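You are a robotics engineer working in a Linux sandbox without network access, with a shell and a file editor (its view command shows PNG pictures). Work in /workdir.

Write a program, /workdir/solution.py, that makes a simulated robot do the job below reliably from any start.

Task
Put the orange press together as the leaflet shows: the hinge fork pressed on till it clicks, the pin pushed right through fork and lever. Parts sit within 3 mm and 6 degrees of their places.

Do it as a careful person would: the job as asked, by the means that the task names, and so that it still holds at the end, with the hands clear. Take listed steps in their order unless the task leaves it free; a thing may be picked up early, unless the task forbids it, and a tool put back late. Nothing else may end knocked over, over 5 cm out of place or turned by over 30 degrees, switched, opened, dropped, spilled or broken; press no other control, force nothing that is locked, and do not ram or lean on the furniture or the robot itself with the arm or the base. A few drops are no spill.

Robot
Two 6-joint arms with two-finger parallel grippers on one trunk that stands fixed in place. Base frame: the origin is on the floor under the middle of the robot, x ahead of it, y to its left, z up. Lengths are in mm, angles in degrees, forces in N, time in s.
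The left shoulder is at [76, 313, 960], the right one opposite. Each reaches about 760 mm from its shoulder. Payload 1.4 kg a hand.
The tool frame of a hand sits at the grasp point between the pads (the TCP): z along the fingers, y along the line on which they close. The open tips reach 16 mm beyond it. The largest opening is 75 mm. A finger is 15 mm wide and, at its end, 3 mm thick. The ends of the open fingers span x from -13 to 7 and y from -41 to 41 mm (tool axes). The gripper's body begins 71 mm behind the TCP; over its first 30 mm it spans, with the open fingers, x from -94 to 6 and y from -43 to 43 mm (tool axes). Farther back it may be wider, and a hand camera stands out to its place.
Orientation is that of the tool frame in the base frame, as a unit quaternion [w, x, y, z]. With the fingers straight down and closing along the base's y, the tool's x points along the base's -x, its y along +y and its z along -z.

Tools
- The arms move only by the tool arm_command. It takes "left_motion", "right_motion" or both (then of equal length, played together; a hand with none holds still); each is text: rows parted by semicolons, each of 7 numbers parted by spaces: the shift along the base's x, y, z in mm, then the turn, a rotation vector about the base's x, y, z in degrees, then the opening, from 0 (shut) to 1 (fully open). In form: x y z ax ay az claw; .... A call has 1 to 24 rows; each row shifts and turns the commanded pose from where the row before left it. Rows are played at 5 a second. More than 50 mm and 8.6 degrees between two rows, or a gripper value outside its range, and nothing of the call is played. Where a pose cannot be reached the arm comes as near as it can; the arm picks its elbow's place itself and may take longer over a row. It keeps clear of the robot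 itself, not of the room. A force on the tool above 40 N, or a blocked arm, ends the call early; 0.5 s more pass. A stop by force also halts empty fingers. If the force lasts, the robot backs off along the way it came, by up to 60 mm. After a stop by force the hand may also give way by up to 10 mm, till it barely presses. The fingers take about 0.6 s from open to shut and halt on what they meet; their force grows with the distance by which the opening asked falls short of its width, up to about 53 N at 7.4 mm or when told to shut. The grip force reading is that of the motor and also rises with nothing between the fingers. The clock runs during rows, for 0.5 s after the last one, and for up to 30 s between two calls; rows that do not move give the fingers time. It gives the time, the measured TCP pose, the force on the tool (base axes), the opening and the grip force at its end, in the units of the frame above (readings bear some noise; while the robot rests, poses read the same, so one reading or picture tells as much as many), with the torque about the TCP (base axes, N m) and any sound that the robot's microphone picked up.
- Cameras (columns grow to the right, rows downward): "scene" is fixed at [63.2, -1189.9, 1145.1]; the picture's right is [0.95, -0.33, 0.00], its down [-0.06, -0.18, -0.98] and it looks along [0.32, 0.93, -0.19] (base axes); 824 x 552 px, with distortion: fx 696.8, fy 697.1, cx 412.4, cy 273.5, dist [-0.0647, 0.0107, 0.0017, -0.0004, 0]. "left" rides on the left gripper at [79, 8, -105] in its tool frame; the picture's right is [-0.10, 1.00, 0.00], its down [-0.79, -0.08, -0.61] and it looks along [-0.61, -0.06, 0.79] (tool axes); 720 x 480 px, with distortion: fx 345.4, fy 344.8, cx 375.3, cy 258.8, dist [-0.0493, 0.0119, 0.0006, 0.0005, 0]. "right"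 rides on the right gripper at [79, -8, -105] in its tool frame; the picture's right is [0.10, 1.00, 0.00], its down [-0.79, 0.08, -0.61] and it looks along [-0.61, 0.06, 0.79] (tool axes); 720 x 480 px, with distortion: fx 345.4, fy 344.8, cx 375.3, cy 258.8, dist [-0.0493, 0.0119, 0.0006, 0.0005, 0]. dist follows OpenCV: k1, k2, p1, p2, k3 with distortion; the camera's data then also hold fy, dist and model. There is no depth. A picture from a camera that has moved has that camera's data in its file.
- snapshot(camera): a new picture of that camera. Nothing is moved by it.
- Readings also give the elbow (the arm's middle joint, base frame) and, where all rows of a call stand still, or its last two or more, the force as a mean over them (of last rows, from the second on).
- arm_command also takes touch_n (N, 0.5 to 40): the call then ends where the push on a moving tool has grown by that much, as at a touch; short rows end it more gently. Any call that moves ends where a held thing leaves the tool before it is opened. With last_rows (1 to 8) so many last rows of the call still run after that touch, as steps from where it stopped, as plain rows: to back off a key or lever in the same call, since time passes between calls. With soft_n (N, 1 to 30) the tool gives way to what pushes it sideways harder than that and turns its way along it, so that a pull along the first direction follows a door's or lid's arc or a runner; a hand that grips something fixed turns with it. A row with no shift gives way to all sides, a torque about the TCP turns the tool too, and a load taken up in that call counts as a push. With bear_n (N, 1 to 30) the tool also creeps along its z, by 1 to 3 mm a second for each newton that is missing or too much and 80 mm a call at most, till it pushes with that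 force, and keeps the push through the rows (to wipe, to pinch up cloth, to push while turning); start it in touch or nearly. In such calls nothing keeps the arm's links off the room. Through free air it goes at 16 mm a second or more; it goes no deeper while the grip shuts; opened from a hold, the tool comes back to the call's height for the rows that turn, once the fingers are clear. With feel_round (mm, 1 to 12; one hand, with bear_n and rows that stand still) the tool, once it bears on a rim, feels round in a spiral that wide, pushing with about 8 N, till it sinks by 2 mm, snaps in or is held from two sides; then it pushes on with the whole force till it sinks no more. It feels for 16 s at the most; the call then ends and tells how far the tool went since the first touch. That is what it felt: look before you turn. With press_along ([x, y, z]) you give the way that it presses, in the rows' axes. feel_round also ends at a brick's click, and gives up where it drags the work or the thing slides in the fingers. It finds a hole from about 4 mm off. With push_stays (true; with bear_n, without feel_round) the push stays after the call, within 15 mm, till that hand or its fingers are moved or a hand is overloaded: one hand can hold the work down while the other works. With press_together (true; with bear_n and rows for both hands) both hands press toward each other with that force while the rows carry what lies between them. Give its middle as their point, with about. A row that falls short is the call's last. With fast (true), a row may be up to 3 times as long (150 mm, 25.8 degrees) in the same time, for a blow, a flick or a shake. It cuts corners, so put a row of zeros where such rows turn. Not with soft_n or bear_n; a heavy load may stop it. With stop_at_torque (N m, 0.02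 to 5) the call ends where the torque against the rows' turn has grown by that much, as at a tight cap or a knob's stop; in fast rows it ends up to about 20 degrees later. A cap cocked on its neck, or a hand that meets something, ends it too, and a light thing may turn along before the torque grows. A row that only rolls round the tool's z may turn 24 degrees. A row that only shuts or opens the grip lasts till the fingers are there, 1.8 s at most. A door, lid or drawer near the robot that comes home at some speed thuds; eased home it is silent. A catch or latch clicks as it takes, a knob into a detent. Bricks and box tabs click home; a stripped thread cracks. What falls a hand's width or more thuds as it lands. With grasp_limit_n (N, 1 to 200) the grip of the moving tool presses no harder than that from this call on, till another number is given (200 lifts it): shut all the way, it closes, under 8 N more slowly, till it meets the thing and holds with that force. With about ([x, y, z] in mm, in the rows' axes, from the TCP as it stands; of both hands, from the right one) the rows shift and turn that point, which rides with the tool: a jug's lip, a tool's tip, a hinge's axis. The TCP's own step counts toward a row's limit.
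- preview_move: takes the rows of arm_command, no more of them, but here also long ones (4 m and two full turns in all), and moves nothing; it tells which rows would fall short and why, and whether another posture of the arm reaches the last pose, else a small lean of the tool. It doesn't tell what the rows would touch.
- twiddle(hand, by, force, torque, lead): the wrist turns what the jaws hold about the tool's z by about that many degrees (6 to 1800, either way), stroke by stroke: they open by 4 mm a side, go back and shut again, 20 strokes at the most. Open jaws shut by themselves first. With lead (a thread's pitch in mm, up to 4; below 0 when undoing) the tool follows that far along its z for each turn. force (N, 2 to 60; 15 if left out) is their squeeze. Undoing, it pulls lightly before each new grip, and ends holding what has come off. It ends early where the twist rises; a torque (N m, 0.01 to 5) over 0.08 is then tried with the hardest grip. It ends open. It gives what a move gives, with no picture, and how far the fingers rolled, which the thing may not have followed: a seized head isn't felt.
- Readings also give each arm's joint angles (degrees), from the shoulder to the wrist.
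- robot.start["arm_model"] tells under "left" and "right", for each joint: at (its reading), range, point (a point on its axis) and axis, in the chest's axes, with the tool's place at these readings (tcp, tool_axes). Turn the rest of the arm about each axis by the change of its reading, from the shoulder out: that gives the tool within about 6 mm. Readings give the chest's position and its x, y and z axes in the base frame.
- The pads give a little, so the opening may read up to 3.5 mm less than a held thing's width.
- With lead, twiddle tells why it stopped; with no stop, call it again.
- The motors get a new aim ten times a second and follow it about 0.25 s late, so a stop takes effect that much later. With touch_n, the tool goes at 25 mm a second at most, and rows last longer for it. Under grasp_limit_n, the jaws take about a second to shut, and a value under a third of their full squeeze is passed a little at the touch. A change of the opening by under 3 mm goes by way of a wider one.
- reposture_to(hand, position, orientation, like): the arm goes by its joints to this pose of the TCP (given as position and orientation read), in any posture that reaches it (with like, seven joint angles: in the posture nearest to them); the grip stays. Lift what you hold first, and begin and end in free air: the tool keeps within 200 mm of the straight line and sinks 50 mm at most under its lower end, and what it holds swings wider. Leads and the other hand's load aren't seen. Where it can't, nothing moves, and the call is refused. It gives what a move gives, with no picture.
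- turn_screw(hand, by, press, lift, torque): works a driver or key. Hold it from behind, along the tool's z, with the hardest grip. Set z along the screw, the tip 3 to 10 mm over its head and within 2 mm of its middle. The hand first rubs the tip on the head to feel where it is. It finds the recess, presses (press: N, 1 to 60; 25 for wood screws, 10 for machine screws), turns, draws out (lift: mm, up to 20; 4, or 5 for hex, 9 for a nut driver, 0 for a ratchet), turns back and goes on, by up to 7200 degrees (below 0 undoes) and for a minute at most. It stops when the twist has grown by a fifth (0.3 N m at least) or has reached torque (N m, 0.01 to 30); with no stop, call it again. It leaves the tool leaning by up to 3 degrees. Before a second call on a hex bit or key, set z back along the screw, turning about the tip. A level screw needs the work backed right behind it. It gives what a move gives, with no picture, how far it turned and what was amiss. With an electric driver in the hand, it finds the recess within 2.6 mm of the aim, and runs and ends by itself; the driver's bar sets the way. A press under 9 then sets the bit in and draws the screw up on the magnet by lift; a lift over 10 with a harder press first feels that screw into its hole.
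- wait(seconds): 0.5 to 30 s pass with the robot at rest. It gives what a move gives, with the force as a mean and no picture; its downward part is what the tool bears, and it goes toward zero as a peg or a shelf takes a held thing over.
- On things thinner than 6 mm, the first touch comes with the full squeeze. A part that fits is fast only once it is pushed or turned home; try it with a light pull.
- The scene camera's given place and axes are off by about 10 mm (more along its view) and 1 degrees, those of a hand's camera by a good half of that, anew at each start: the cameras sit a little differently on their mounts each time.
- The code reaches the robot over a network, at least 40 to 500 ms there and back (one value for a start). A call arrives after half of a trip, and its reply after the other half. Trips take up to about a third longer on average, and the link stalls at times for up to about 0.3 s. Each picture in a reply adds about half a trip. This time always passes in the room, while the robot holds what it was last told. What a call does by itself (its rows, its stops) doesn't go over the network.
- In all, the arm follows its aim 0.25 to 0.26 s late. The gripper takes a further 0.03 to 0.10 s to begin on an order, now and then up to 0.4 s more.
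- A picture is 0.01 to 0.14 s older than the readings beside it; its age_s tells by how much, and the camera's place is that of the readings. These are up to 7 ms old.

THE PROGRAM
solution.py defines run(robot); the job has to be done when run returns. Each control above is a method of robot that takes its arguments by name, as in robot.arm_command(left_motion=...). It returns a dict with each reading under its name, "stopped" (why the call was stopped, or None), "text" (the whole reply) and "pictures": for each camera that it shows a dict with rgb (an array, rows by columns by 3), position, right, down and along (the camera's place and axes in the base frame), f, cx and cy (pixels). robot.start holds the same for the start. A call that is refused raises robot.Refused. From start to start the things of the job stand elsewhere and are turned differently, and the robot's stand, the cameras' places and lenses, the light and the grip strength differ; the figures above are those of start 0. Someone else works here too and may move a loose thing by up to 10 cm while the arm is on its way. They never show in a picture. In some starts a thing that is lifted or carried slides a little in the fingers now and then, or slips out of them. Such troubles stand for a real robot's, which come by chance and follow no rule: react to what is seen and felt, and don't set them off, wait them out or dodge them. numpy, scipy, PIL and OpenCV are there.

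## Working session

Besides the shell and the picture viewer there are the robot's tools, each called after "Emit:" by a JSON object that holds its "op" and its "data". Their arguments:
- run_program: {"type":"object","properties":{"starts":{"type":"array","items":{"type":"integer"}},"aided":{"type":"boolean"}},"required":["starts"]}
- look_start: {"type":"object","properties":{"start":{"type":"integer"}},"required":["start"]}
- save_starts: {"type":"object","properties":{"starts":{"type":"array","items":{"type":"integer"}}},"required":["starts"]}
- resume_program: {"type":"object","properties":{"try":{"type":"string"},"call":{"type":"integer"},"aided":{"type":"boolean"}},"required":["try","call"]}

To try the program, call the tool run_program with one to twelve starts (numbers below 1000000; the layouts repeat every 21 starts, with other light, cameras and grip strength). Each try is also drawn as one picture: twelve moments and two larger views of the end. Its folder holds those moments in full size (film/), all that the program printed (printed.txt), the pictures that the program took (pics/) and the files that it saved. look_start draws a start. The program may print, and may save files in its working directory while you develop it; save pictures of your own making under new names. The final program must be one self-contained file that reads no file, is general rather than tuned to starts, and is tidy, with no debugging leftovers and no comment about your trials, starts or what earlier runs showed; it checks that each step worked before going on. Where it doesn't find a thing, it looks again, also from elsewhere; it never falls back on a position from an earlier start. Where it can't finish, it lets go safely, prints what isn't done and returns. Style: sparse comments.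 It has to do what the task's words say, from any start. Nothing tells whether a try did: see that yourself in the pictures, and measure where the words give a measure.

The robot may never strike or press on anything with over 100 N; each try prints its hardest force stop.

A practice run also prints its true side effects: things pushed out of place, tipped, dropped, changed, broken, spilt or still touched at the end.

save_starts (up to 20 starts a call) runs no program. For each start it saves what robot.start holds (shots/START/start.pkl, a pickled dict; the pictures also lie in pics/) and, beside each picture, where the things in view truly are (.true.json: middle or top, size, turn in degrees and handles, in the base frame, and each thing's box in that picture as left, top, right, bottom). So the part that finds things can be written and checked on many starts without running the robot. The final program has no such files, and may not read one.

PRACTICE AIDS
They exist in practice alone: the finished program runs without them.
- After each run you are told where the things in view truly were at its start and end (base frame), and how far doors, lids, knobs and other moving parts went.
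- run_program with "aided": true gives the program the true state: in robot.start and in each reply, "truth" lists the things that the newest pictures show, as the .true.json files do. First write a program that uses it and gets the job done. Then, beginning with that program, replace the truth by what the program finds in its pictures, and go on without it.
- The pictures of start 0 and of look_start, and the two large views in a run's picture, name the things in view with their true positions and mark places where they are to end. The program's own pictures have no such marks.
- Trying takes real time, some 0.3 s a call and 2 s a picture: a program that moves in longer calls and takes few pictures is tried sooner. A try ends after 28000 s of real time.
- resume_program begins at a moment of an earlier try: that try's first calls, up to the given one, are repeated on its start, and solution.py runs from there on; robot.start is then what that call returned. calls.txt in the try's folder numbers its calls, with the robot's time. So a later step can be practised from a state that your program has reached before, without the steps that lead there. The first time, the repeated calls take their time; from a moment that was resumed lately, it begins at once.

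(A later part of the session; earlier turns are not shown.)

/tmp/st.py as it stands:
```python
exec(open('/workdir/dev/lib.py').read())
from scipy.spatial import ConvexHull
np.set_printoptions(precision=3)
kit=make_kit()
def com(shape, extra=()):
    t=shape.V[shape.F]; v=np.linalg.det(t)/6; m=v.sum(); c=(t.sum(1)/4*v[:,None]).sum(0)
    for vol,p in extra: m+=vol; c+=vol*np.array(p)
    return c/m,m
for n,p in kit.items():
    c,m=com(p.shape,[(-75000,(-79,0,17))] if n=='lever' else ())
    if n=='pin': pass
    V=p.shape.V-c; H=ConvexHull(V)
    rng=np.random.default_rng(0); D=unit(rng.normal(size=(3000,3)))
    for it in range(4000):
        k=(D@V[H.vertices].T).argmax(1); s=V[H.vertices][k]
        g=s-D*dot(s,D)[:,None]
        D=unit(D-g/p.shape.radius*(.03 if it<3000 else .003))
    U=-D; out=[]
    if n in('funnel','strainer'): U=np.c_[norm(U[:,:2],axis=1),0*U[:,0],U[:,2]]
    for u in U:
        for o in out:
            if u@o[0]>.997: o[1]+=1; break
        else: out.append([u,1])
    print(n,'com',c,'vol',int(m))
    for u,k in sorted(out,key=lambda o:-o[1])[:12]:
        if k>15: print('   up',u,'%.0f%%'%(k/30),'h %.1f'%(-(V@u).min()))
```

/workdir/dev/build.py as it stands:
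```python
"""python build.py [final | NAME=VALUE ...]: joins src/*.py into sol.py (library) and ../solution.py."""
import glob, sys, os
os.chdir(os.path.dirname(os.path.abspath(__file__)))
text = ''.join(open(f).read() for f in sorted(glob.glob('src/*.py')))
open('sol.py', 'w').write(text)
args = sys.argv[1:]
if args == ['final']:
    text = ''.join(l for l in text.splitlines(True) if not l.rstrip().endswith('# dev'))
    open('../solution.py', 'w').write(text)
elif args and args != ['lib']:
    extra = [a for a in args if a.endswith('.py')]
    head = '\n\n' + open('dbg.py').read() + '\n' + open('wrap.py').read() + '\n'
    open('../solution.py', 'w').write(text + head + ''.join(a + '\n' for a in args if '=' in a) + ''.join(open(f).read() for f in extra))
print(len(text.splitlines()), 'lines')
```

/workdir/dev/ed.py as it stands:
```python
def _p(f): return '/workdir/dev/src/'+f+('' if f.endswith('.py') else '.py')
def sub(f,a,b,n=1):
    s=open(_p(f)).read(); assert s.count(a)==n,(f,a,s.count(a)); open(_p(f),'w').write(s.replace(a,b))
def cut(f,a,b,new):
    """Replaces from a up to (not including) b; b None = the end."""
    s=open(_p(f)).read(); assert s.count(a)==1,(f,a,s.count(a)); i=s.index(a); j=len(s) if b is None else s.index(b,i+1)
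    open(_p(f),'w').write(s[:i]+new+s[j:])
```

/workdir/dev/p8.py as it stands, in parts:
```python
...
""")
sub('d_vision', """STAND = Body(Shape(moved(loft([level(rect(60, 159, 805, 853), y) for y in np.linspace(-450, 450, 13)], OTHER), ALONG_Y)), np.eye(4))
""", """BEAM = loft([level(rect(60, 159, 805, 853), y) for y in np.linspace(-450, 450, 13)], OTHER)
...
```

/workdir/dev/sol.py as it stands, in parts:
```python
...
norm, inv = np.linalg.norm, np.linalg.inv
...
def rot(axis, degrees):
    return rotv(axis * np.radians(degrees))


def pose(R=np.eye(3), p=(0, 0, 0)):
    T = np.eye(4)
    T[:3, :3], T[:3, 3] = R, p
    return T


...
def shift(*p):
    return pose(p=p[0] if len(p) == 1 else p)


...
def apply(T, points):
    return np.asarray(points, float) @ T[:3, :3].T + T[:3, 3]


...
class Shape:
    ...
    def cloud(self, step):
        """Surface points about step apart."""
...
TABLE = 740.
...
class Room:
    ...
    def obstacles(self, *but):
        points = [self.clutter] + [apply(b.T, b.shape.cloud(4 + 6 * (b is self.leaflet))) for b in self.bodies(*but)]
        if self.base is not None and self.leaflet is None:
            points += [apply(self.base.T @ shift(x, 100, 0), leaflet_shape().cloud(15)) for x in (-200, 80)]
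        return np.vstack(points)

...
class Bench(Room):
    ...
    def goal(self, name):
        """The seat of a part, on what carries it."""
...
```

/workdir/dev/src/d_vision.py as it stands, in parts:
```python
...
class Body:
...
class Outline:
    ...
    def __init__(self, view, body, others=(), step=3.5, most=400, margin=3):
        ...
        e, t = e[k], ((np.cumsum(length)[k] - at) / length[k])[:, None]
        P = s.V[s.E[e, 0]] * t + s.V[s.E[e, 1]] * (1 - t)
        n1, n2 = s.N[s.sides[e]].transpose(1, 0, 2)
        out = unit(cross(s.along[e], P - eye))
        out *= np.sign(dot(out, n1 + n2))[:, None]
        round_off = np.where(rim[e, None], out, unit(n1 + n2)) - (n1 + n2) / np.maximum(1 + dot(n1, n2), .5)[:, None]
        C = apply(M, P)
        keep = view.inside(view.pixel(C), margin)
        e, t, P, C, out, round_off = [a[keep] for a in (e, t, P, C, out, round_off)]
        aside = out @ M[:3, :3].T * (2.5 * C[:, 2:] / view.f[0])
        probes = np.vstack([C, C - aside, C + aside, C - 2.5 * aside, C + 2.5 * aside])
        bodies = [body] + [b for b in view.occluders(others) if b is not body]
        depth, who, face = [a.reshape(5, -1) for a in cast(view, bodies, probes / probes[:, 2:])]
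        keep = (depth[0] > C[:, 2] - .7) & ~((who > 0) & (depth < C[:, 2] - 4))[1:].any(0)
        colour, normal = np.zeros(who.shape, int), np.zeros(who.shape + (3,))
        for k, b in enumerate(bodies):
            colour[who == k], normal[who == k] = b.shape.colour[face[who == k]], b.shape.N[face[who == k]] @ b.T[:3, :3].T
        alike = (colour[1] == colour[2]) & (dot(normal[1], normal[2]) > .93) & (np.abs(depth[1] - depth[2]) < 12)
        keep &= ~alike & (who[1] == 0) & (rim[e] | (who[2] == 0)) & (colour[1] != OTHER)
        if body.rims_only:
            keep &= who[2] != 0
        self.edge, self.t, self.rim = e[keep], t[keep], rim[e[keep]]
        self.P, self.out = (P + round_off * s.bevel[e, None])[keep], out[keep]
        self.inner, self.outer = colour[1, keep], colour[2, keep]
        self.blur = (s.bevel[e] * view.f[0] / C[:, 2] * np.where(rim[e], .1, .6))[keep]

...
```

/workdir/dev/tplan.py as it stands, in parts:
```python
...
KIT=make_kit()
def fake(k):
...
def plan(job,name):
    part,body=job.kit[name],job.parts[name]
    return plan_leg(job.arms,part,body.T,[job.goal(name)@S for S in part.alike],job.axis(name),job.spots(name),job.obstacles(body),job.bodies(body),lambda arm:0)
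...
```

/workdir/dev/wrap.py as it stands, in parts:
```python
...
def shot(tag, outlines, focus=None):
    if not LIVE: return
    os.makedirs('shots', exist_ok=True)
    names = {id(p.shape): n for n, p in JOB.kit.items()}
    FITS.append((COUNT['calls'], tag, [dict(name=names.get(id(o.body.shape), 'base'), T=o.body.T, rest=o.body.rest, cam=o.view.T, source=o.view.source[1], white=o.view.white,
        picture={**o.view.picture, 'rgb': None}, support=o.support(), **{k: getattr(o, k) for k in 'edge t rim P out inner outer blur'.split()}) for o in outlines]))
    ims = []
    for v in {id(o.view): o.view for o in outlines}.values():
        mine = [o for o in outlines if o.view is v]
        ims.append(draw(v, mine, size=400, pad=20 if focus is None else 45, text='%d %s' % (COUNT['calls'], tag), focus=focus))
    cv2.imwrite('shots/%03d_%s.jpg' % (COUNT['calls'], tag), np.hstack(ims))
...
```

```bash
cd /workdir/dev && cat lib.py tplan.py st.py
```

```text
import os
_d = os.path.dirname(os.path.abspath(__file__)) if '__file__' in globals() else '/workdir/dev'
for _f in ('sol.py', 'dbg.py', 'wrap.py'):
    exec(compile(open('/workdir/dev/' + _f).read(), '/workdir/dev/' + _f, 'exec'))
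def marks(run, tag=''):
    return sorted(glob.glob('/workdir/runs/%s/marks/*%s*' % (run, tag)))
def overlay(v, bodies, scale=2/3, others=()):
    im = np.ascontiguousarray(v.rgb[..., ::-1]).copy()
    for b in bodies:
        o = Outline(v, b, [*bodies, *others])
        if len(o.P):
            for p in o.place()[1]: cv2.circle(im, tuple(np.rint(p * 16).astype(int)), 16, (255, 0, 0), -1, cv2.LINE_AA, 4)
    return cv2.resize(im[::-1, ::-1], None, fx=scale, fy=scale, interpolation=cv2.INTER_AREA)
exec(open('/workdir/dev/lib.py').read())
import sys,json,pickle
NAMES={'column sleeve':'sleeve','ring bracket':'ring','juice funnel':'funnel','cone strainer':'strainer','press lever':'lever','hinge pin':'pin','hinge fork':'fork'}
def truth(k,kit):
    th={}
    for f in glob.glob(f'/workdir/shots/{k}/pics/*.true.json'):
        for t in json.load(open(f))['things']: th[t['name']]=t
    out={}
    for n,m in NAMES.items():
        if n not in th: continue
        t=th[n]; out[m]=pose(rot(Z,t['yaw']),t['centre'])@shift(-kit[m].shape.middle)
        out[m][2,3]=TABLE+kit[m].rests[0][2,3]
    if 'orange press base' in th: t=th['orange press base']; base=pose(rot(Z,t['yaw']),(*t['centre'][:2],740))
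    else:
        g=np.array(th['clay griddle']['centre']); base=pose(rot(Z,-90),(g[0]+125,g[1]+482,740))
    return out,base@shift(62.5,0,0)
KIT=make_kit()
def fake(k):
    class R: start=pickle.load(open(f'/workdir/shots/{k}/start.pkl','rb'))
    job=Job(R); job.kit=KIT
    for a in job.arms: a.view=View(R.start['pictures'][a.side],a.tool@a.mount)
    T,base=truth(k,KIT)
    job.base=Body(BASE.shape,base); job.leaflet=Body(leaflet_shape(),base@shift(-62,125,0)); job.floor=TABLE
    P=apply(inv(base),np.dstack([GRID,np.full(GRID.shape[:2],740.)]))
    job.bare=(P[...,1]>-250)&(P[...,1]<300)&(P[...,0]<330)
    job.parts={n:Body(KIT[n].shape,T[n],KIT[n].rests[0]) for n in T}
    return job
def plan(job,name):
    part,body=job.kit[name],job.parts[name]
    return plan_leg(job.arms,part,body.T,[job.goal(name)@S for S in part.alike],job.axis(name),job.spots(name),job.obstacles(body),job.bodies(body),lambda arm:0)
if __name__=='__main__':
  moved_n=int(sys.argv[1]); rng=np.random.default_rng(0)
  for k in map(int,sys.argv[2:]):
    job=fake(k); line=f'{k} {job.base.T[:2,3]}'
    for n,p in KIT.items():
        if n in job.parts:
            body=job.parts[n]; T0=body.T
            t=time.time(); leg=plan(job,n)
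            line+=f' | {n[:3]} '+('NONE' if leg is None else f'{leg.arm.side[0]} h{leg.hops} c{leg.cost:.0f} {time.time()-t:.0f}s')
            tree=cKDTree(job.obstacles(body)); bad=[]
            for a in np.arange(moved_n)*360/max(moved_n,1):
                body.T=shifted(T0,rot(Z,a)@X*70); c=apply(body.T,p.shape.cloud(8))
                if tree.query(c)[0].min()<15 or apply(inv(job.base.T),c)[:,1].min()<-250: continue
                if plan(job,n) is None: bad.append(int(a))
            if bad: line+=f' BAD{bad}@{apply(T0,p.shape.middle)[:2]}'
        else: line+=f' | {n} -'
        job.parts[n]=Body(p.shape,job.goal(n)); job.seated.append(n)
    print(line,flush=True)
import sys,glob,re,collections
for d in sorted(sum([glob.glob('/workdir/runs/%s*'%p) for p in sys.argv[1:]],[])):
    try: L=open(d+'/log.txt').read().split('\n')
    except OSError: continue
    c=collections.defaultdict(collections.Counter); name=None
    for l in L:
        w=l.split()
        if len(w)<3: continue
        if w[2]=='leg': name=w[3]; c[name]['L']+=1
        for k,t in (('poised','p'),('entered','e'),('home','h'),('UNSURE','U'),('DROPPED','D'),('PRESS','M'),('put','B'),('stopped','S')):
            if w[2]==k: c[name][t]+=1
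    print(d.split('/')[-1],L[-2].split(']')[0],' | '.join('%s %s'%(n and n[:3],''.join('%s%d'%kv for kv in v.items())) for n,v in c.items()))
```

```bash
cd /workdir/dev && grep -n "\.bare" tfind.py; sed -i 's/job.bare=(P\[...,1\]>-250)&(P\[...,1\]<300)&(P\[...,0\]<330)/job.margin=cv2.distanceTransform(((P[...,1]>-250)\&(P[...,1]<300)\&(P[...,0]<330)).astype(np.uint8),cv2.DIST_L2,3)*CELL/' tplan.py && cat > lint.py <<'EOF'
import ast, sys, re, builtins, symtable
src = open(sys.argv[1]).read(); tree = ast.parse(src)
words = re.findall(r'[A-Za-z_]\w*', src)
for n in ast.walk(tree):
    if isinstance(n, (ast.FunctionDef, ast.ClassDef)) and words.count(n.name) < 2 and not n.name.startswith('__'): print('unused def', n.name)
    if isinstance(n, ast.FunctionDef):
        st = {m.id for m in ast.walk(n) if isinstance(m, ast.Name) and isinstance(m.ctx, ast.Store)} | {a.arg for a in n.args.args}
        ld = {m.id for m in ast.walk(n) if isinstance(m, ast.Name) and isinstance(m.ctx, ast.Load)}
        if st - ld - {'_', 'self'}: print('unused local', n.name, st - ld - {'_', 'self'})
attrs = [(m.attr, isinstance(m.ctx, ast.Store)) for m in ast.walk(tree) if isinstance(m, ast.Attribute)]
print('unused attrs', {a for a, s in attrs if s} - {a for a, s in attrs if not s})
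top = symtable.symtable(src, 'x', 'exec'); names = {s.get_name() for s in top.get_symbols() if s.is_assigned() or s.is_imported()}
print('unused globals', [n for n in names if words.count(n) < 2])
def walk(t):
    for s in t.get_symbols():
        if s.is_global() and s.get_name() not in names and not hasattr(builtins, s.get_name()): print('undefined', t.get_name(), s.get_name())
    for c in t.get_children(): walk(c)
walk(top)
EOF
python lint.py /tmp/final.py; python tplan.py 0 14 3; ls ../runs | tail -3
```

```text
19:    im=np.dstack([room.bare*200]*3).astype(np.uint8)
unused attrs {'t'}
unused globals []
14 [ 392.8 -194.2] | sle r h1 c1 2s | rin r h1 c2 1s | fun l h1 c1 1s | str l h1 c1 2s | for r h1 c3 1s | lev l h2 c6 3s | pin r h2 c10 5s
3 [ 465.  -110.5] | sle r h1 c2 1s | rin r h1 c3 0s | fun l h1 c0 0s | str l h1 c1 1s | for r h1 c2 0s | lev r h1 c1 0s | pin r h2 c7 3s
023_start49
023_start50
023_start51
```

```bash
cd /workdir/dev && python - <<'EOF'
from ed import *
sub('d_vision', "e, t, P, C, out, round_off = [a[keep] for a in (e, t, P, C, out, round_off)]", "e, P, C, out, round_off = [a[keep] for a in (e, P, C, out, round_off)]")
sub('d_vision', "self.edge, self.t, self.rim = e[keep], t[keep], rim[e[keep]]", "self.edge, self.rim = e[keep], rim[e[keep]]")
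EOF
sed -i "s/'edge t rim P out inner outer blur'/'edge rim P out inner outer blur'/" wrap.py; sed -i 's/room.bare\*200/(room.margin>0)*200/' tfind.py; python build.py dev; df -h /workdir | tail -1; du -sh /workdir/runs
```

```text
2076 lines
/dev/vda        252G  7.7G   74G  10% /
6.1G	/workdir/runs
```

Emit:
{"op": "run_program", "data": {"starts": [140,161,182,52,53,54,55,57]}}

```text
start 140: the program ran to its end; ended at 748 s after 428 calls; force stops 1, the hardest at 40 N; side effects: none; picture: runs/024_start140/film.png
truly, at the start (base frame, mm): column sleeve middle [412.0, -18.0, 777.0], turned -108.0 degrees; ring bracket middle [302.0, -324.0, 757.0], turned 173.0 degrees; juice funnel middle [654.0, -16.0, 771.0], turned -50.0 degrees; cone strainer middle [598.0, 232.0, 765.0], turned 7.0 degrees; press lever middle [470.0, 51.0, 774.0], turned 131.0 degrees; hinge pin middle [212.0, -170.0, 749.0], turned -106.0 degrees; hinge fork middle [334.0, -90.0, 768.0], turned 21.0 degrees; orange press base middle [437.0, -150.0, 812.0], turned -135.0 degrees; orange press leaflet middle [618.0, -300.0, 873.0], turned -135.0 degrees; pot frame middle [152.0, -520.0, 750.0], turned -135.0 degrees
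truly, at the end (base frame, mm): column sleeve middle [392.0, -195.0, 793.0], turned -45.0 degrees; ring bracket middle [432.0, -155.0, 846.0], turned -135.0 degrees; juice funnel middle [448.0, -137.0, 835.0], turned -19.0 degrees; cone strainer middle [449.0, -137.0, 866.0], turned 2.0 degrees; press lever middle [458.0, -130.0, 894.0], turned -135.0 degrees; hinge pin middle [387.0, -188.0, 907.0], turned -136.0 degrees; hinge fork middle [390.0, -197.0, 894.0], turned -135.0 degrees; pot frame middle [152.0, -520.0, 750.0], turned -135.0 degrees; orange press leaflet middle [618.0, -300.0, 873.0], turned -135.0 degrees; orange press base middle [437.0, -150.0, 812.0], turned -135.0 degrees; clay griddle middle [7.0, -403.0, 755.0], turned -115.0 degrees
done
cpu 125 missing []

start 161: the program ran to its end; ended at 814 s after 441 calls; force stops 0; side effects: none; picture: runs/024_start161/film.png
truly, at the start (base frame, mm): column sleeve middle [412.0, -18.0, 777.0], turned -108.0 degrees; ring bracket middle [302.0, -324.0, 757.0], turned 173.0 degrees; juice funnel middle [654.0, -16.0, 771.0], turned -50.0 degrees; cone strainer middle [598.0, 232.0, 765.0], turned 7.0 degrees; press lever middle [470.0, 51.0, 774.0], turned 131.0 degrees; hinge pin middle [212.0, -170.0, 749.0], turned -106.0 degrees; hinge fork middle [334.0, -90.0, 768.0], turned 21.0 degrees; orange press base middle [437.0, -150.0, 812.0], turned -135.0 degrees; orange press leaflet middle [617.0, -300.0, 873.0], turned -135.0 degrees
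truly, at the end (base frame, mm): column sleeve middle [393.0, -195.0, 793.0], turned -45.0 degrees; ring bracket middle [432.0, -155.0, 846.0], turned -135.0 degrees; juice funnel middle [450.0, -137.0, 835.0], turned -28.0 degrees; cone strainer middle [452.0, -136.0, 866.0], turned 0.0 degrees; press lever middle [458.0, -130.0, 895.0], turned -135.0 degrees; hinge pin middle [386.0, -189.0, 907.0], turned -135.0 degrees; hinge fork middle [390.0, -197.0, 894.0], turned -135.0 degrees; pot frame middle [152.0, -520.0, 750.0], turned -135.0 degrees; orange press leaflet middle [617.0, -300.0, 873.0], turned -135.0 degrees; orange press base middle [437.0, -150.0, 812.0], turned -135.0 degrees
done
cpu 120 missing []

start 182: the program ran to its end; ended at 727 s after 430 calls; force stops 0; side effects: none; picture: runs/024_start182/film.png
truly, at the start (base frame, mm): column sleeve middle [412.0, -18.0, 777.0], turned -108.0 degrees; ring bracket middle [302.0, -324.0, 757.0], turned 173.0 degrees; juice funnel middle [654.0, -16.0, 771.0], turned -50.0 degrees; cone strainer middle [598.0, 232.0, 765.0], turned 7.0 degrees; press lever middle [470.0, 51.0, 774.0], turned 131.0 degrees; hinge pin middle [212.0, -170.0, 749.0], turned -106.0 degrees; hinge fork middle [334.0, -90.0, 768.0], turned 21.0 degrees; orange press base middle [437.0, -150.0, 812.0], turned -135.0 degrees; orange press leaflet middle [617.0, -300.0, 873.0], turned -135.0 degrees; pot frame middle [152.0, -520.0, 750.0], turned -135.0 degrees
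truly, at the end (base frame, mm): column sleeve middle [392.0, -194.0, 793.0], turned -45.0 degrees; ring bracket middle [432.0, -155.0, 846.0], turned -135.0 degrees; juice funnel middle [448.0, -137.0, 835.0], turned -14.0 degrees; cone strainer middle [448.0, -136.0, 866.0], turned -3.0 degrees; press lever middle [456.0, -129.0, 895.0], turned -135.0 degrees; hinge pin middle [386.0, -189.0, 907.0], turned -134.0 degrees; hinge fork middle [390.0, -197.0, 894.0], turned -135.0 degrees; pot frame middle [152.0, -520.0, 750.0], turned -135.0 degrees; orange press leaflet middle [617.0, -300.0, 873.0], turned -135.0 degrees; orange press base middle [437.0, -150.0, 812.0], turned -135.0 degrees
done
cpu 121 missing []

start 52: the program ran to its end; ended at 565 s after 317 calls; force stops 0; side effects: none; picture: runs/024_start52/film.png
truly, at the start (base frame, mm): column sleeve middle [326.0, -303.0, 777.0], turned 94.0 degrees; ring bracket middle [473.0, -195.0, 757.0], turned 106.0 degrees; juice funnel middle [546.0, 271.0, 771.0], turned -6.0 degrees; cone strainer middle [355.0, 359.0, 765.0], turned -18.0 degrees; press lever middle [468.0, 160.0, 774.0], turned -177.0 degrees; hinge pin middle [335.0, -11.0, 749.0], turned -16.0 degrees; hinge fork middle [319.0, -205.0, 768.0], turned 37.0 degrees; corn husk tamale middle [260.0, 766.0, 760.0], turned 1.0 degrees; orange press base middle [515.0, 2.0, 812.0], turned -90.0 degrees; banana leaf tamale middle [328.0, 766.0, 760.0], turned 2.0 degrees; banana leaf tamale middle [190.0, 766.0, 760.0], turned 2.0 degrees; corn husk tamale middle [400.0, 766.0, 760.0], turned -1.0 degrees; tamale tray middle [295.0, 830.0, 746.0], turned 0.0 degrees
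truly, at the end (base frame, mm): column sleeve middle [515.0, -61.0, 793.0], turned 180.0 degrees; ring bracket middle [515.0, -4.0, 846.0], turned -90.0 degrees; juice funnel middle [515.0, 19.0, 835.0], turned 60.0 degrees; cone strainer middle [514.0, 18.0, 867.0], turned -30.0 degrees; press lever middle [491.0, 215.0, 763.0], turned 143.0 degrees; hinge pin middle [335.0, -11.0, 749.0], turned -16.0 degrees; hinge fork middle [515.0, -63.0, 894.0], turned -90.0 degrees; clay griddle middle [390.0, -480.0, 755.0], turned -70.0 degrees; brazier base middle [441.0, -685.0, 799.0], turned -90.0 degrees; pot frame middle [575.0, -460.0, 750.0], turned -90.0 degrees; banana leaf tamale middle [328.0, 766.0, 760.0], turned 2.0 degrees; corn husk tamale middle [260.0, 766.0, 760.0], turned 1.0 degrees; corn husk tamale middle [400.0, 766.0, 760.0], turned -1.0 degrees; banana leaf tamale middle [190.0, 766.0, 760.0], turned 2.0 degrees
STUCK the lever cannot be reached
cpu 86 missing ['lever', 'pin']

start 53: the program ran to its end; ended at 699 s after 423 calls; force stops 0; side effects: none; picture: runs/024_start53/film.png
truly, at the start (base frame, mm): column sleeve middle [502.0, -139.0, 777.0], turned -65.0 degrees; ring bracket middle [654.0, -224.0, 757.0], turned -141.0 degrees; juice funnel middle [617.0, 313.0, 771.0], turned -93.0 degrees; cone strainer middle [472.0, -5.0, 765.0], turned 12.0 degrees; press lever middle [507.0, 187.0, 774.0], turned -166.0 degrees; hinge pin middle [434.0, -123.0, 749.0], turned -98.0 degrees; hinge fork middle [515.0, -284.0, 768.0], turned 70.0 degrees; clay griddle middle [490.0, -480.0, 755.0], turned -70.0 degrees; banana leaf tamale middle [290.0, 766.0, 760.0], turned 2.0 degrees; corn husk tamale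 middle [360.0, 766.0, 760.0], turned 1.0 degrees; brazier base middle [541.0, -685.0, 799.0], turned -90.0 degrees; banana leaf tamale middle [428.0, 766.0, 760.0], turned 2.0 degrees
truly, at the end (base frame, mm): column sleeve middle [615.0, -60.0, 793.0], turned -89.0 degrees; ring bracket middle [615.0, -4.0, 846.0], turned -90.0 degrees; juice funnel middle [615.0, 20.0, 835.0], turned -48.0 degrees; cone strainer middle [616.0, 19.0, 866.0], turned 49.0 degrees; press lever middle [613.0, 32.0, 895.0], turned -89.0 degrees; hinge pin middle [606.0, -60.0, 907.0], turned -89.0 degrees; hinge fork middle [615.0, -63.0, 894.0], turned -90.0 degrees; clay griddle middle [490.0, -480.0, 755.0], turned -70.0 degrees; brazier base middle [541.0, -685.0, 799.0], turned -90.0 degrees; pot frame middle [675.0, -460.0, 750.0], turned -90.0 degrees
done
cpu 97 missing []

start 54: the program ran to its end; ended at 742 s after 410 calls; force stops 0; side effects: none; picture: runs/024_start54/film.png
truly, at the start (base frame, mm): column sleeve middle [398.0, -265.0, 777.0], turned 67.0 degrees; ring bracket middle [575.0, -198.0, 757.0], turned 177.0 degrees; juice funnel middle [566.0, 333.0, 771.0], turned 163.0 degrees; cone strainer middle [418.0, 324.0, 765.0], turned 35.0 degrees; press lever middle [449.0, 204.0, 774.0], turned -175.0 degrees; hinge pin middle [388.0, -13.0, 749.0], turned -1.0 degrees; hinge fork middle [455.0, -174.0, 768.0], turned -29.0 degrees; clay griddle middle [440.0, -430.0, 755.0], turned -70.0 degrees; brazier base middle [491.0, -635.0, 799.0], turned -90.0 degrees; banana leaf tamale middle [240.0, 816.0, 760.0], turned 2.0 degrees; corn husk tamale middle [310.0, 816.0, 760.0], turned 1.0 degrees; banana leaf tamale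 middle [378.0, 816.0, 760.0], turned 2.0 degrees; corn husk tamale middle [450.0, 816.0, 760.0], turned -1.0 degrees; pot frame middle [625.0, -410.0, 750.0], turned -90.0 degrees
truly, at the end (base frame, mm): column sleeve middle [565.0, -10.0, 793.0], turned -2.0 degrees; ring bracket middle [565.0, 46.0, 846.0], turned -90.0 degrees; juice funnel middle [565.0, 69.0, 835.0], turned -103.0 degrees; cone strainer middle [565.0, 69.0, 866.0], turned 1.0 degrees; press lever middle [564.0, 81.0, 895.0], turned -89.0 degrees; hinge pin middle [557.0, -10.0, 907.0], turned -90.0 degrees; hinge fork middle [565.0, -13.0, 894.0], turned -89.0 degrees; clay griddle middle [440.0, -430.0, 755.0], turned -70.0 degrees; brazier base middle [491.0, -635.0, 799.0], turned -90.0 degrees; pot frame middle [625.0, -410.0, 750.0], turned -90.0 degrees
done
cpu 89 missing []

start 55: the program ran to its end; ended at 917 s after 482 calls; force stops 0; side effects: none; picture: runs/024_start55/film.png
truly, at the start (base frame, mm): column sleeve middle [445.0, 104.0, 777.0], turned -100.0 degrees; ring bracket middle [705.0, -159.0, 757.0], turned -1.0 degrees; juice funnel middle [592.0, 332.0, 771.0], turned 76.0 degrees; cone strainer middle [448.0, 359.0, 765.0], turned -9.0 degrees; press lever middle [507.0, 208.0, 774.0], turned -177.0 degrees; hinge pin middle [433.0, -110.0, 749.0], turned -39.0 degrees; hinge fork middle [491.0, -205.0, 768.0], turned 88.0 degrees; clay griddle middle [440.0, -430.0, 755.0], turned -70.0 degrees; brazier base middle [491.0, -635.0, 799.0], turned -90.0 degrees; banana leaf tamale middle [240.0, 816.0, 760.0], turned 2.0 degrees; corn husk tamale middle [310.0, 816.0, 760.0], turned 1.0 degrees; pot frame middle [625.0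, -410.0, 750.0], turned -90.0 degrees; banana leaf tamale middle [378.0, 816.0, 760.0], turned 2.0 degrees; corn husk tamale middle [450.0, 816.0, 760.0], turned -1.0 degrees
truly, at the end (base frame, mm): column sleeve middle [565.0, -11.0, 793.0], turned -90.0 degrees; ring bracket middle [565.0, 46.0, 846.0], turned -90.0 degrees; juice funnel middle [564.0, 70.0, 835.0], turned 140.0 degrees; cone strainer middle [564.0, 70.0, 866.0], turned 1.0 degrees; press lever middle [564.0, 82.0, 894.0], turned -89.0 degrees; hinge pin middle [557.0, -10.0, 907.0], turned -90.0 degrees; hinge fork middle [565.0, -13.0, 894.0], turned -90.0 degrees; clay griddle middle [440.0, -430.0, 755.0], turned -70.0 degrees; brazier base middle [491.0, -635.0, 799.0], turned -90.0 degrees; pot frame middle [625.0, -410.0, 750.0], turned -90.0 degrees; corn husk tamale middle [310.0, 816.0, 760.0], turned 1.0 degrees; banana leaf tamale middle [378.0, 816.0, 760.0], turned 2.0 degrees
done
cpu 99 missing []

start 57: the program ran to its end; ended at 637 s after 386 calls; force stops 0; side effects: none; picture: runs/024_start57/film.png
truly, at the start (base frame, mm): column sleeve middle [417.0, -333.0, 777.0], turned 85.0 degrees; ring bracket middle [513.0, -212.0, 757.0], turned 169.0 degrees; juice funnel middle [725.0, 224.0, 771.0], turned 135.0 degrees; cone strainer middle [419.0, 323.0, 765.0], turned -122.0 degrees; press lever middle [392.0, 170.0, 774.0], turned -177.0 degrees; hinge pin middle [380.0, -19.0, 749.0], turned -166.0 degrees; hinge fork middle [342.0, -199.0, 768.0], turned 125.0 degrees; orange press base middle [515.0, 2.0, 812.0], turned -90.0 degrees; corn husk tamale middle [260.0, 766.0, 760.0], turned 1.0 degrees; banana leaf tamale middle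 [328.0, 766.0, 760.0], turned 2.0 degrees; corn husk tamale middle [400.0, 766.0, 760.0], turned -1.0 degrees; clay griddle middle [390.0, -480.0, 755.0], turned -70.0 degrees; tamale tray middle [295.0, 830.0, 746.0], turned 0.0 degrees
truly, at the end (base frame, mm): column sleeve middle [515.0, -60.0, 793.0], turned 89.0 degrees; ring bracket middle [515.0, -4.0, 846.0], turned -90.0 degrees; juice funnel middle [514.0, 20.0, 835.0], turned 170.0 degrees; cone strainer middle [514.0, 19.0, 866.0], turned -136.0 degrees; press lever middle [515.0, 31.0, 895.0], turned -90.0 degrees; hinge pin middle [506.0, -60.0, 907.0], turned -89.0 degrees; hinge fork middle [515.0, -63.0, 894.0], turned -90.0 degrees; clay griddle middle [390.0, -480.0, 755.0], turned -70.0 degrees; brazier base middle [441.0, -685.0, 799.0], turned -90.0 degrees; pot frame middle [575.0, -460.0, 750.0], turned -90.0 degrees; banana leaf tamale middle [328.0, 766.0, 760.0], turned 2.0 degrees; corn husk tamale middle [260.0, 766.0, 760.0], turned 1.0 degrees; corn husk tamale middle [400.0, 766.0, 760.0], turned -1.0 degrees
done
cpu 95 missing []
```

```bash
cd /workdir/dev && python st.py 024 && grep -n -A40 'leg lever' ../runs/024_start52/log.txt | head -80; grep -n -B6 -A6 stopped ../runs/024_start140/log.txt | head -80
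```

```text
024_start140 [426 737s sle L1p1e1h1 | rin L1p1e1h1 | fun L1p1e1h1 | str L1p3e1h1 | for L1p1e1h1 | lev L1p4e3h4 | pin L4S1p2e1h4
024_start161 [438 799s sle L1p1e1h1 | rin L1p2e1h1 | fun L1p2e1h1 | str L1p2e1h1 | for L1p2e1h1 | lev L2p2e1h7 | pin L2p3e1h1
024_start182 [427 714s sle L1p1e1h1 | rin L1p1e1h1 | fun L1p3e1h1 | str L1p3e1h1 | for L1p3e1h1 | lev L2p5e3h7 | pin L3p1e1h1
024_start52 [315 553s sle L1p2e1h3 | rin L1p3e1h1 | fun L1p1e1h1 | str L1p2e1h1 | for L1p3e1h1 | lev L1D1
024_start53 [421 689s sle L1p1e1h2 | rin L1p1e1h1 | fun L1p3e1h1 | str L1p1e1h1 | for L2D1p2e1h1 | lev L1p3e1h2 | pin L1p1e1h1
024_start54 [408 730s sle L1p2e1h1 | rin L2p2e1h1 | fun L1p3e1h1 | str L1p3e1h1 | for L1p2e1h1 | lev L1p1e1h1 | pin L1p1e1h1
024_start55 [480 904s sle L1p3e1h4 | rin L2p3e1h1 | fun L1p2e1h1 | str L1p3e1h1 | for L2p3e1h1 | lev L1p3e1h1 | pin L1p1e1h1
024_start57 [384 626s sle L1p3e1h2 | rin L1p2e1h2 | fun L1p1e1h1 | str L1p3e1h1 | for L2p2e1h1 | lev L1p2e1h1 | pin L1p3e1h1
162:[293 500s] leg lever right hops 1 cost 2.0 grasp [-53.9   0.   58.9] [ 0. -1.  0.] [-0.8  0.  -0.6] 0.0 0.0
163-[297 515s] respot lever 0.74 [-1.4  4.1  4.6  0.7  0.6  0.3]
164-[297 515s] take miss [-40.7  -2.1 -30.8  -0.   -0.4  -0.5]
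165-[302 520s] respot lever 0.81 [-1.   0.1 -0.9 -0.2 -0.2  0.1]
166-[302 520s] take miss [-0.2 -0.7  1.2 -0.1  0.   0.2]
167-[303 522s] gripped 15.7 57.4
168-[305 524s] feel 0.76 [-0.5 -0.2 -0.  -0.3  0.  -0.2]
169-[307 529s] anchor True (0.9735145146513992, 4.48219335957642e-05)
170-[307 529s] DROPPED lever [515.1 132.4 973.4]
171-[309 533s] seek lever 0.78 (array([487.1, 218.6, 762.7]), array([-0. ,  0.9, -0.5]))
172-[309 533s] seat? lever -133.6 [330.1  99.    0. ] 155.9
173-[311 539s] seek lever 0.80 (array([487.5, 218.6, 763. ]), array([-0. ,  0.9, -0.5]))
174-[311 539s] seat? lever -133.3 [330.   98.7   0. ] 155.9
175-[313 546s] seek lever 0.79 (array([487.7, 221.6, 762.3]), array([-0. ,  0.9, -0.5]))
176-[313 546s] seat? lever -134.2 [332.8  98.6   0. ] 155.8
177-[315 553s] seek lever 0.79 (array([487.2, 220.6, 762.8]), array([-0. ,  0.9, -0.5]))
178-[315 553s] seat? lever -133.8 [332.2  98.9   0. ] 156.0
231-[363 628s] respot pin 0.75 [ 0.7  0.1 -2.1  0.3 -0.2 -0.3]
232-[363 628s] take miss [ 2.1 -0.3 -4.7  0.5 -0.1  0.2]
233-[368 632s] respot pin 0.79 [-0.2 -0.1 -0.3 -0.  -0.1 -0. ]
234-[368 632s] take miss [ 2.1  0.3 -5.   0.3  0.1  0.5]
235-[373 636s] respot pin 0.77 [-0.3  0.2 -0.1  0.   0.   0. ]
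236-[373 636s] take miss [ 2.1  0.5 -5.3  0.3  0.2  0.5]
237:[374 637s] stopped right stopped in row 1 (right hand): the force on the tool passed its limit at 40 N (the readings are from after the stop); the commanded pose is now the measured one 
238-[375 638s] anchor True (0.3161598763054656, 0.36307765615786575)
239-[375 638s] gripped 28.3 0.1
240-[379 645s] seek pin 0.75 (array([ 258.5, -174. ,  749. ]), array([ 0., -0.,  1.]))
241-[381 650s] seek pin 0.66 (array([ 258.3, -174.5,  749.1]), array([0., 0., 1.]))
242-[381 650s] seat? pin 155.9 [-53.5   0.  157.2] 141.5
243-[381 650s] leg pin right hops 1 cost 2.9 grasp [  0.  -16.    8.2] [1. 0. 0.] [ 0.   0.2 -1. ] 0.0 0.8
```

View /workdir/runs/024_start52/film.png

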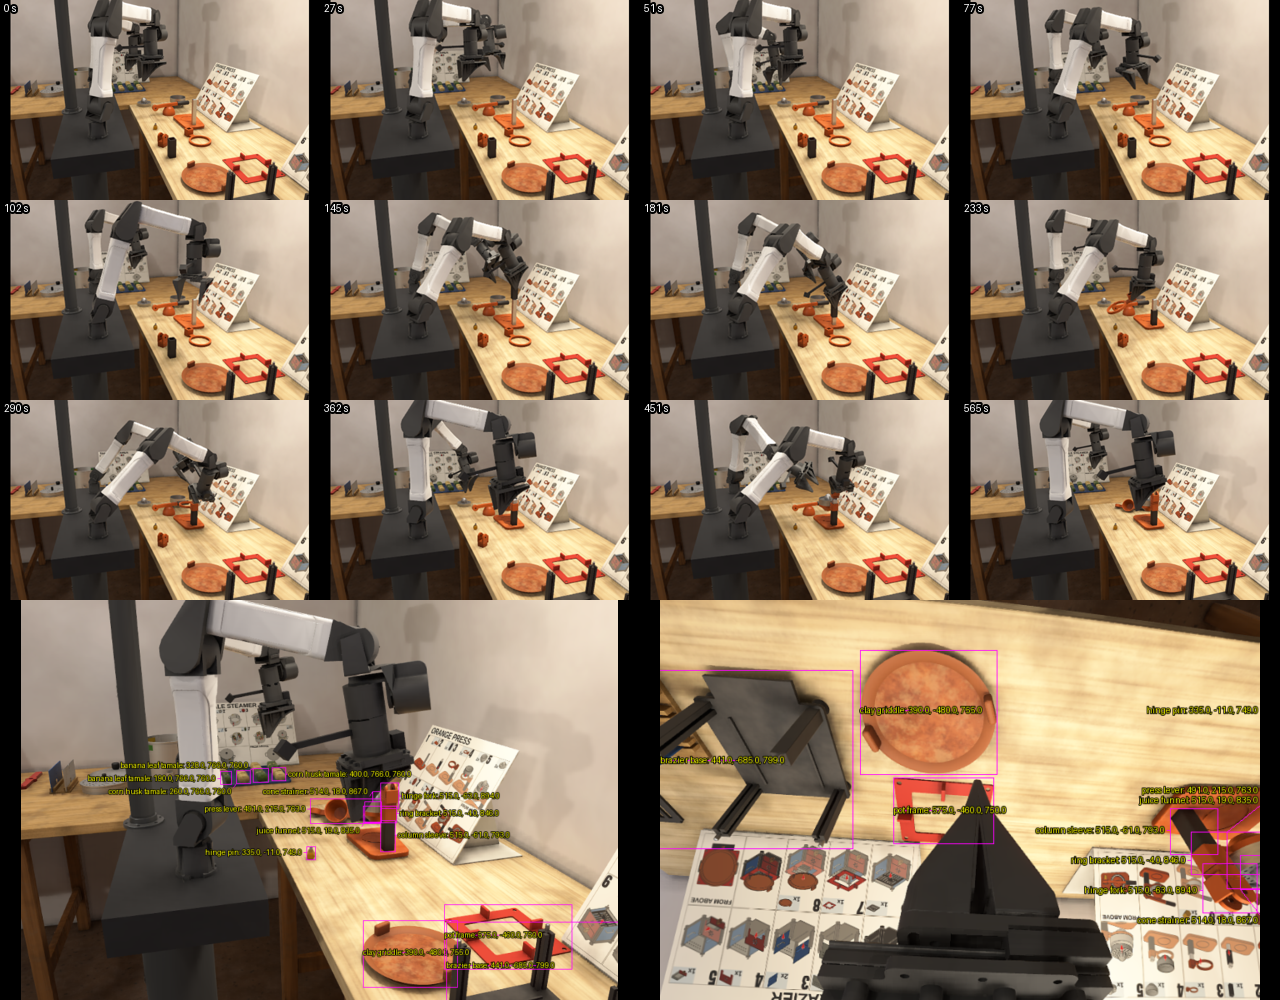

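```bash
cd /workdir/dev && cat > tfall.py <<'EOF'
"""tfall.py PART N: plans for a part lying in each rest at random places."""
exec(open('/workdir/dev/tplan.py').read().split("if __name__")[0])
name, N = sys.argv[1], int(sys.argv[2]); rng = np.random.default_rng(1)
part = KIT[name]
for ri, rest in enumerate(part.rests):
    if len(sys.argv) > 3 and str(ri) not in sys.argv[3]: continue
    out = []
    for i in range(N):
        k = int(rng.integers(21)); job = fake(k)
        if name not in job.parts: continue
        for n, p in KIT.items():
            if n == name: break
            job.parts[n] = Body(p.shape, job.goal(n)); job.seated.append(n)
        body = job.parts[name]; tree = cKDTree(job.obstacles(body)); a, b = apply(body.T, part.shape.middle)[:2], apply(job.goal(name), part.shape.middle)[:2]
        for _ in range(200):
            p = a + (b - a) * rng.uniform() + rng.normal(size=2) * 50; yaw = rng.uniform(0, 360)
            body.T = pose(rot(Z, yaw), (*p, TABLE)) @ shift(-apply(rest, part.shape.middle) * [1, 1, 0]) @ rest; body.rest = rest
            c = apply(body.T, part.shape.cloud(8))
            if tree.query(c)[0].min() > 6 and apply(inv(job.base.T), c)[:, 1].min() > -250 and apply(inv(job.base.T), c)[:, 1].max() < 120 or 0: break
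        t = time.time(); leg = plan(job, name)
        out.append(('NONE(%d %.0f,%.0f y%.0f gap%.0f)' % (k, *p, yaw, tree.query(c)[0].min())) if leg is None else 'h%dc%.0f' % (leg.hops, leg.cost))
    print(name, ri, rest[2, :3], ' '.join(out), flush=True)
EOF
(python tfall.py lever 10 123 > /tmp/l.txt; python tfall.py ring 10 >> /tmp/l.txt) & (python tfall.py fork 8 > /tmp/f.txt;  python tfall.py sleeve 8 >> /tmp/f.txt; python tfall.py pin 8 >> /tmp/f.txt); wait; cat /tmp/l.txt /tmp/f.txt
```

```text
lever 1 [-0.   0.8 -0.5] NONE(9 521,156 y198 gap34) NONE(10 506,163 y143 gap26) NONE(10 420,138 y351 gap8) NONE(0 602,153 y356 gap31) NONE(14 522,19 y285 gap21) NONE(15 394,128 y27 gap44) NONE(18 444,108 y205 gap53) NONE(20 533,159 y184 gap32) NONE(15 401,63 y94 gap18) NONE(3 280,57 y271 gap75)
lever 2 [-0.  -0.8 -0.5] NONE(15 406,196 y315 gap24) NONE(7 483,126 y224 gap23) NONE(20 503,226 y227 gap116) NONE(2 416,53 y232 gap55) NONE(20 567,182 y60 gap51) NONE(19 495,54 y180 gap74) NONE(7 496,185 y90 gap21) NONE(8 414,164 y50 gap45) NONE(14 513,27 y298 gap37) NONE(20 582,146 y172 gap8)
lever 3 [-0.1  0.  -1. ] NONE(1 376,-1 y100 gap9) NONE(13 504,162 y202 gap12) NONE(16 512,90 y49 gap22) NONE(18 534,106 y57 gap12) NONE(6 539,221 y192 gap100) NONE(15 432,169 y202 gap62) NONE(17 401,253 y32 gap83) NONE(16 508,68 y156 gap34) NONE(12 424,35 y299 gap25) NONE(18 468,60 y30 gap31)
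ring 0 [0. 0. 1.] h2c9 h1c2 h1c4 h1c4 h1c2 h2c8 h2c7 h2c8 h2c9 h1c3
ring 1 [ 0.2  0.  -1. ] h3c23 h3c18 h3c24 h3c14 h3c22 h2c12 h3c21 h2c12 h3c17 h2c18
ring 2 [-0.4  0.9  0. ] h2c11 h2c12 h3c23 h2c11 h3c17 h2c14 h2c16 h2c11 h2c11 h3c18
ring 3 [-0.4 -0.9  0. ] h2c11 h2c11 h1c5 h3c29 h2c12 h2c12 h2c13 h2c13 h2c12 h1c5
fork 0 [0. 0. 1.] h2c14 h1c2 h1c1 h2c9 h1c5 h2c8 h1c2 h2c8
fork 1 [0. 1. 0.] h2c12 h2c8 h2c8 h3c18 h2c9 h2c11 h2c8 h3c17
fork 2 [ 0. -1.  0.] h1c6 h2c11 h2c9 h2c9 h1c4 h2c10 h2c9 h1c6
fork 3 [1. 0. 0.] h1c3 h2c7 h2c12 h1c4 h2c10 h1c3 h1c4 h1c3
fork 4 [-1.  0.  0.] h2c11 h2c8 h3c3 h3c15 h2c10 NONE(9 694,-140 y104 gap27) h2c10 h3c12
fork 5 [-0.6  0.  -0.8] h2c12 h3c17 h2c11 h2c12 h3c15 h3c16 h2c7 h2c12
fork 6 [-0.9  0.   0.4] h2c9 h2c7 h3c14 h2c7 h2c9 h3c-32 h3c-40 h2c9
sleeve 0 [0. 0. 1.] h1c4 h1c2 h1c2 h1c3 h1c2 h1c2 h1c2 h1c3
sleeve 1 [1. 0. 0.] h2c11 h1c4 h1c3 h1c3 h2c8 h1c6 h2c8 h1c3
pin 0 [0. 0. 1.] h2c16 h1c2 h2c8 h2c8 h1c2 h2c6 h1c2 h2c9
pin 1 [0. 1. 0.] h2c11 h2c8 h2c8 h3c16 h2c8 h2c9 h3c5 h3c14
```

```bash
cd /workdir/dev && (python tfall.py funnel 8 > /tmp/l.txt) & (cd /workdir/dev; python tfall.py strainer 8 > /tmp/f.txt); wait; cat /tmp/l.txt /tmp/f.txt; cd /workdir/dev; grep -h -A3 DROPPED ../runs/02[0-4]*/log.txt | cut -c1-150; python - <<'EOF'
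exec(open('/workdir/dev/tplan.py').read().split("if __name__")[0])
j=fake(0); a=j.arms[0]; print(np.degrees(a.range).T, np.degrees(a.home)); print({n:len(p.grasps) for n,p in KIT.items()})
EOF
```

```text
funnel 0 [0. 0. 1.] h1c1 h1c0 h1c0 h1c1 h1c1 h1c1 h1c0 h1c0
funnel 1 [0.6 0.  0.8] h1c1 h1c2 h1c1 h1c1 h1c1 h1c4 h1c0 h1c2
funnel 2 [1. 0. 0.] h1c3 h2c16 NONE(2 638,190 y17 gap40) h2c12 h2c14 h3c28 NONE(10 590,275 y7 gap49) NONE(4 615,367 y58 gap81)
funnel 3 [ 0.  0. -1.] h2c17 NONE(7 592,224 y330 gap8) h2c13 h2c18 h2c18 h3c26 h2c16 h2c15
strainer 0 [0. 0. 1.] h1c2 h1c1 h1c1 h1c2 h1c2 h1c2 h1c2 h1c1
strainer 1 [ 0.6  0.  -0.8] NONE(2 475,-98 y161 gap8) h2c11 NONE(13 569,278 y141 gap21) NONE(17 265,292 y351 gap77) h2c12 h2c10 NONE(11 449,-11 y205 gap57) h2c12
strainer 2 [1. 0. 0.] h2c8 h2c9 h2c9 h2c15 h2c9 h1c3 h2c15 h2c9
[448 816s] DROPPED pin [ 455.7 -116.9  848.3]
[450 818s] seek pin 0.70 (array([ 396.8, -167.2,  749. ]), array([-0.,  0.,  1.]))
[452 823s] seek pin 0.80 (array([ 396.6, -167. ,  749.3]), array([ 0., -0.,  1.]))
[452 823s] seat? pin 185.0 [-72.4   0.  158.4] 77.5
--
[264 432s] DROPPED strainer [485.9 315.7 806.2]
[266 436s] seek strainer 0.86 (array([484.8, 317.1, 766.1]), array([0., 0., 1.]))
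[266 436s] seat? strainer -100.8 [307.2 138.8   0. ] 0.1
[266 436s] leg strainer left hops 1 cost 2.0 grasp [-3.1  8.5 35.9] [0.9 0.3 0. ] [ 0.3 -0.7 -0.6] 0.0 0.0
--
[734 1170s] DROPPED pin [511.4 -75.8 823.3]
[736 1175s] seek pin 0.74 (array([417.2, -20.3, 748.9]), array([-0., -0.,  1.]))
[739 1183s] seek pin 0.67 (array([416.9, -20.7, 749. ]), array([0., 0., 1.]))
[739 1183s] seat? pin 240.2 [ 70.7   0.  156.7] 137.3
--
[181 322s] DROPPED funnel [731.8 232.5 948.9]
[183 327s] seek funnel 0.87 (array([722. , 270.5, 772.4]), array([-0.,  0.,  1.]))
[183 327s] seat? funnel -57.9 [ 252.6 -208.7    0. ] 1.7
[183 327s] leg funnel left hops 1 cost 1.4 grasp [-26.1 -37.3  58.6] [0.5 0.9 0. ] [ 0.7 -0.4 -0.6] 0.0 0.0
--
[402 674s] DROPPED pin [372.7 -17.4 788.4]
[404 678s] seek pin 0.77 (array([376.6,  -4.7, 748.9]), array([-0., -0.,  1.]))
[404 678s] seat? pin 142.3 [ 27.8   0.  158.5] 65.7
[404 678s] leg pin left hops 1 cost 2.5 grasp [  0.  -19.3   8.4] [-1.  0.  0.] [ 0.   0.6 -0.8] 0.0 0.8
--
[101 242s] DROPPED ring [ 704.  -209.7  780.3]
[103 248s] seek ring 0.96 (array([ 692.7, -215.9,  754.8]), array([ 0., -0.,  1.]))
[103 248s] seat? ring -91.9 [-252.3 -160.2    0. ] 32.6
--
[287 473s] DROPPED lever [395.5 124.7 818.4]
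[289 476s] seek lever 0.90 (array([384.5, 115.6, 776. ]), array([ 0., -0.,  1.]))
[289 476s] seat? lever -127.4 [279.8 219.2   0. ] 96.4
[289 476s] leg lever right hops 1 cost 2.4 grasp [-53.9   0.   58.9] [ 0. -1.  0.] [-0.8  0.  -0.6] 0.0 0.0
--
[338 552s] DROPPED lever [463.3 237.2 818.1]
[340 555s] seek lever 0.84 (array([468.8, 236.8, 776.6]), array([-0., -0.,  1.]))
[340 555s] seat? lever -125.0 [257.  187.1   0. ] 97.4
[340 555s] leg lever left hops 1 cost 4.6 grasp [-142.3   -1.8   63.1] [-0.  -1.  -0.3] [-0.   0.3 -1. ] 0.0 0.8
--
[411 659s] DROPPED pin [ 433.8 -117.5  784.3]
[413 663s] seek pin 0.62 (array([441.4, -76.6, 748.9]), array([-0.,  0.,  1.]))
[415 667s] seek pin 0.69 (array([ 438. , -113.2,  748.5]), array([-0.,  0.,  1.]))
[415 667s] seat? pin 147.0 [-133.5    0.   158.9] 92.5
--
[100 214s] DROPPED ring [ 576.5 -289.7  793.9]
[102 218s] seek ring 0.93 (array([ 570.9, -293. ,  759.3]), array([ 0., -0.,  1.]))
[102 218s] seat? ring -87.5 [-217.5  -19.8    0. ] 92.8
[102 218s] leg ring right hops 2 cost 9.5 grasp [-0.8  0.  23. ] [0. 1. 0.] [ 0.3  0.  -0.9] 0.8 0.0
--
[307 529s] DROPPED lever [515.1 132.4 973.4]
[309 533s] seek lever 0.78 (array([487.1, 218.6, 762.7]), array([-0. ,  0.9, -0.5]))
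[309 533s] seat? lever -133.6 [330.1  99.    0. ] 155.9
[311 539s] seek lever 0.80 (array([487.5, 218.6, 763. ]), array([-0. ,  0.9, -0.5]))
--
[244 410s] DROPPED fork [ 498.5 -262.3  804.5]
[246 413s] seek fork 0.89 (array([ 496.6, -237.8,  768.4]), array([-0., -0.,  1.]))
[246 413s] seat? fork -126.6 [-179.3  119.1    0. ] 1.2
[246 413s] leg fork right hops 1 cost 3.6 grasp [ 3.  -4.  25.6] [-1. -0. -0.] [ 0.   0.8 -0.6] 0.0 0.0
[[-148.  -88.    2.  -88.    2. -118.]
 [ 173.  118.  175.   88.  178.  118.]] [-39.2   4.7 102.6  72.3  90.7 -39.1]
{'sleeve': 336, 'ring': 394, 'funnel': 349, 'strainer': 378, 'fork': 216, 'lever': 299, 'pin': 523}
```

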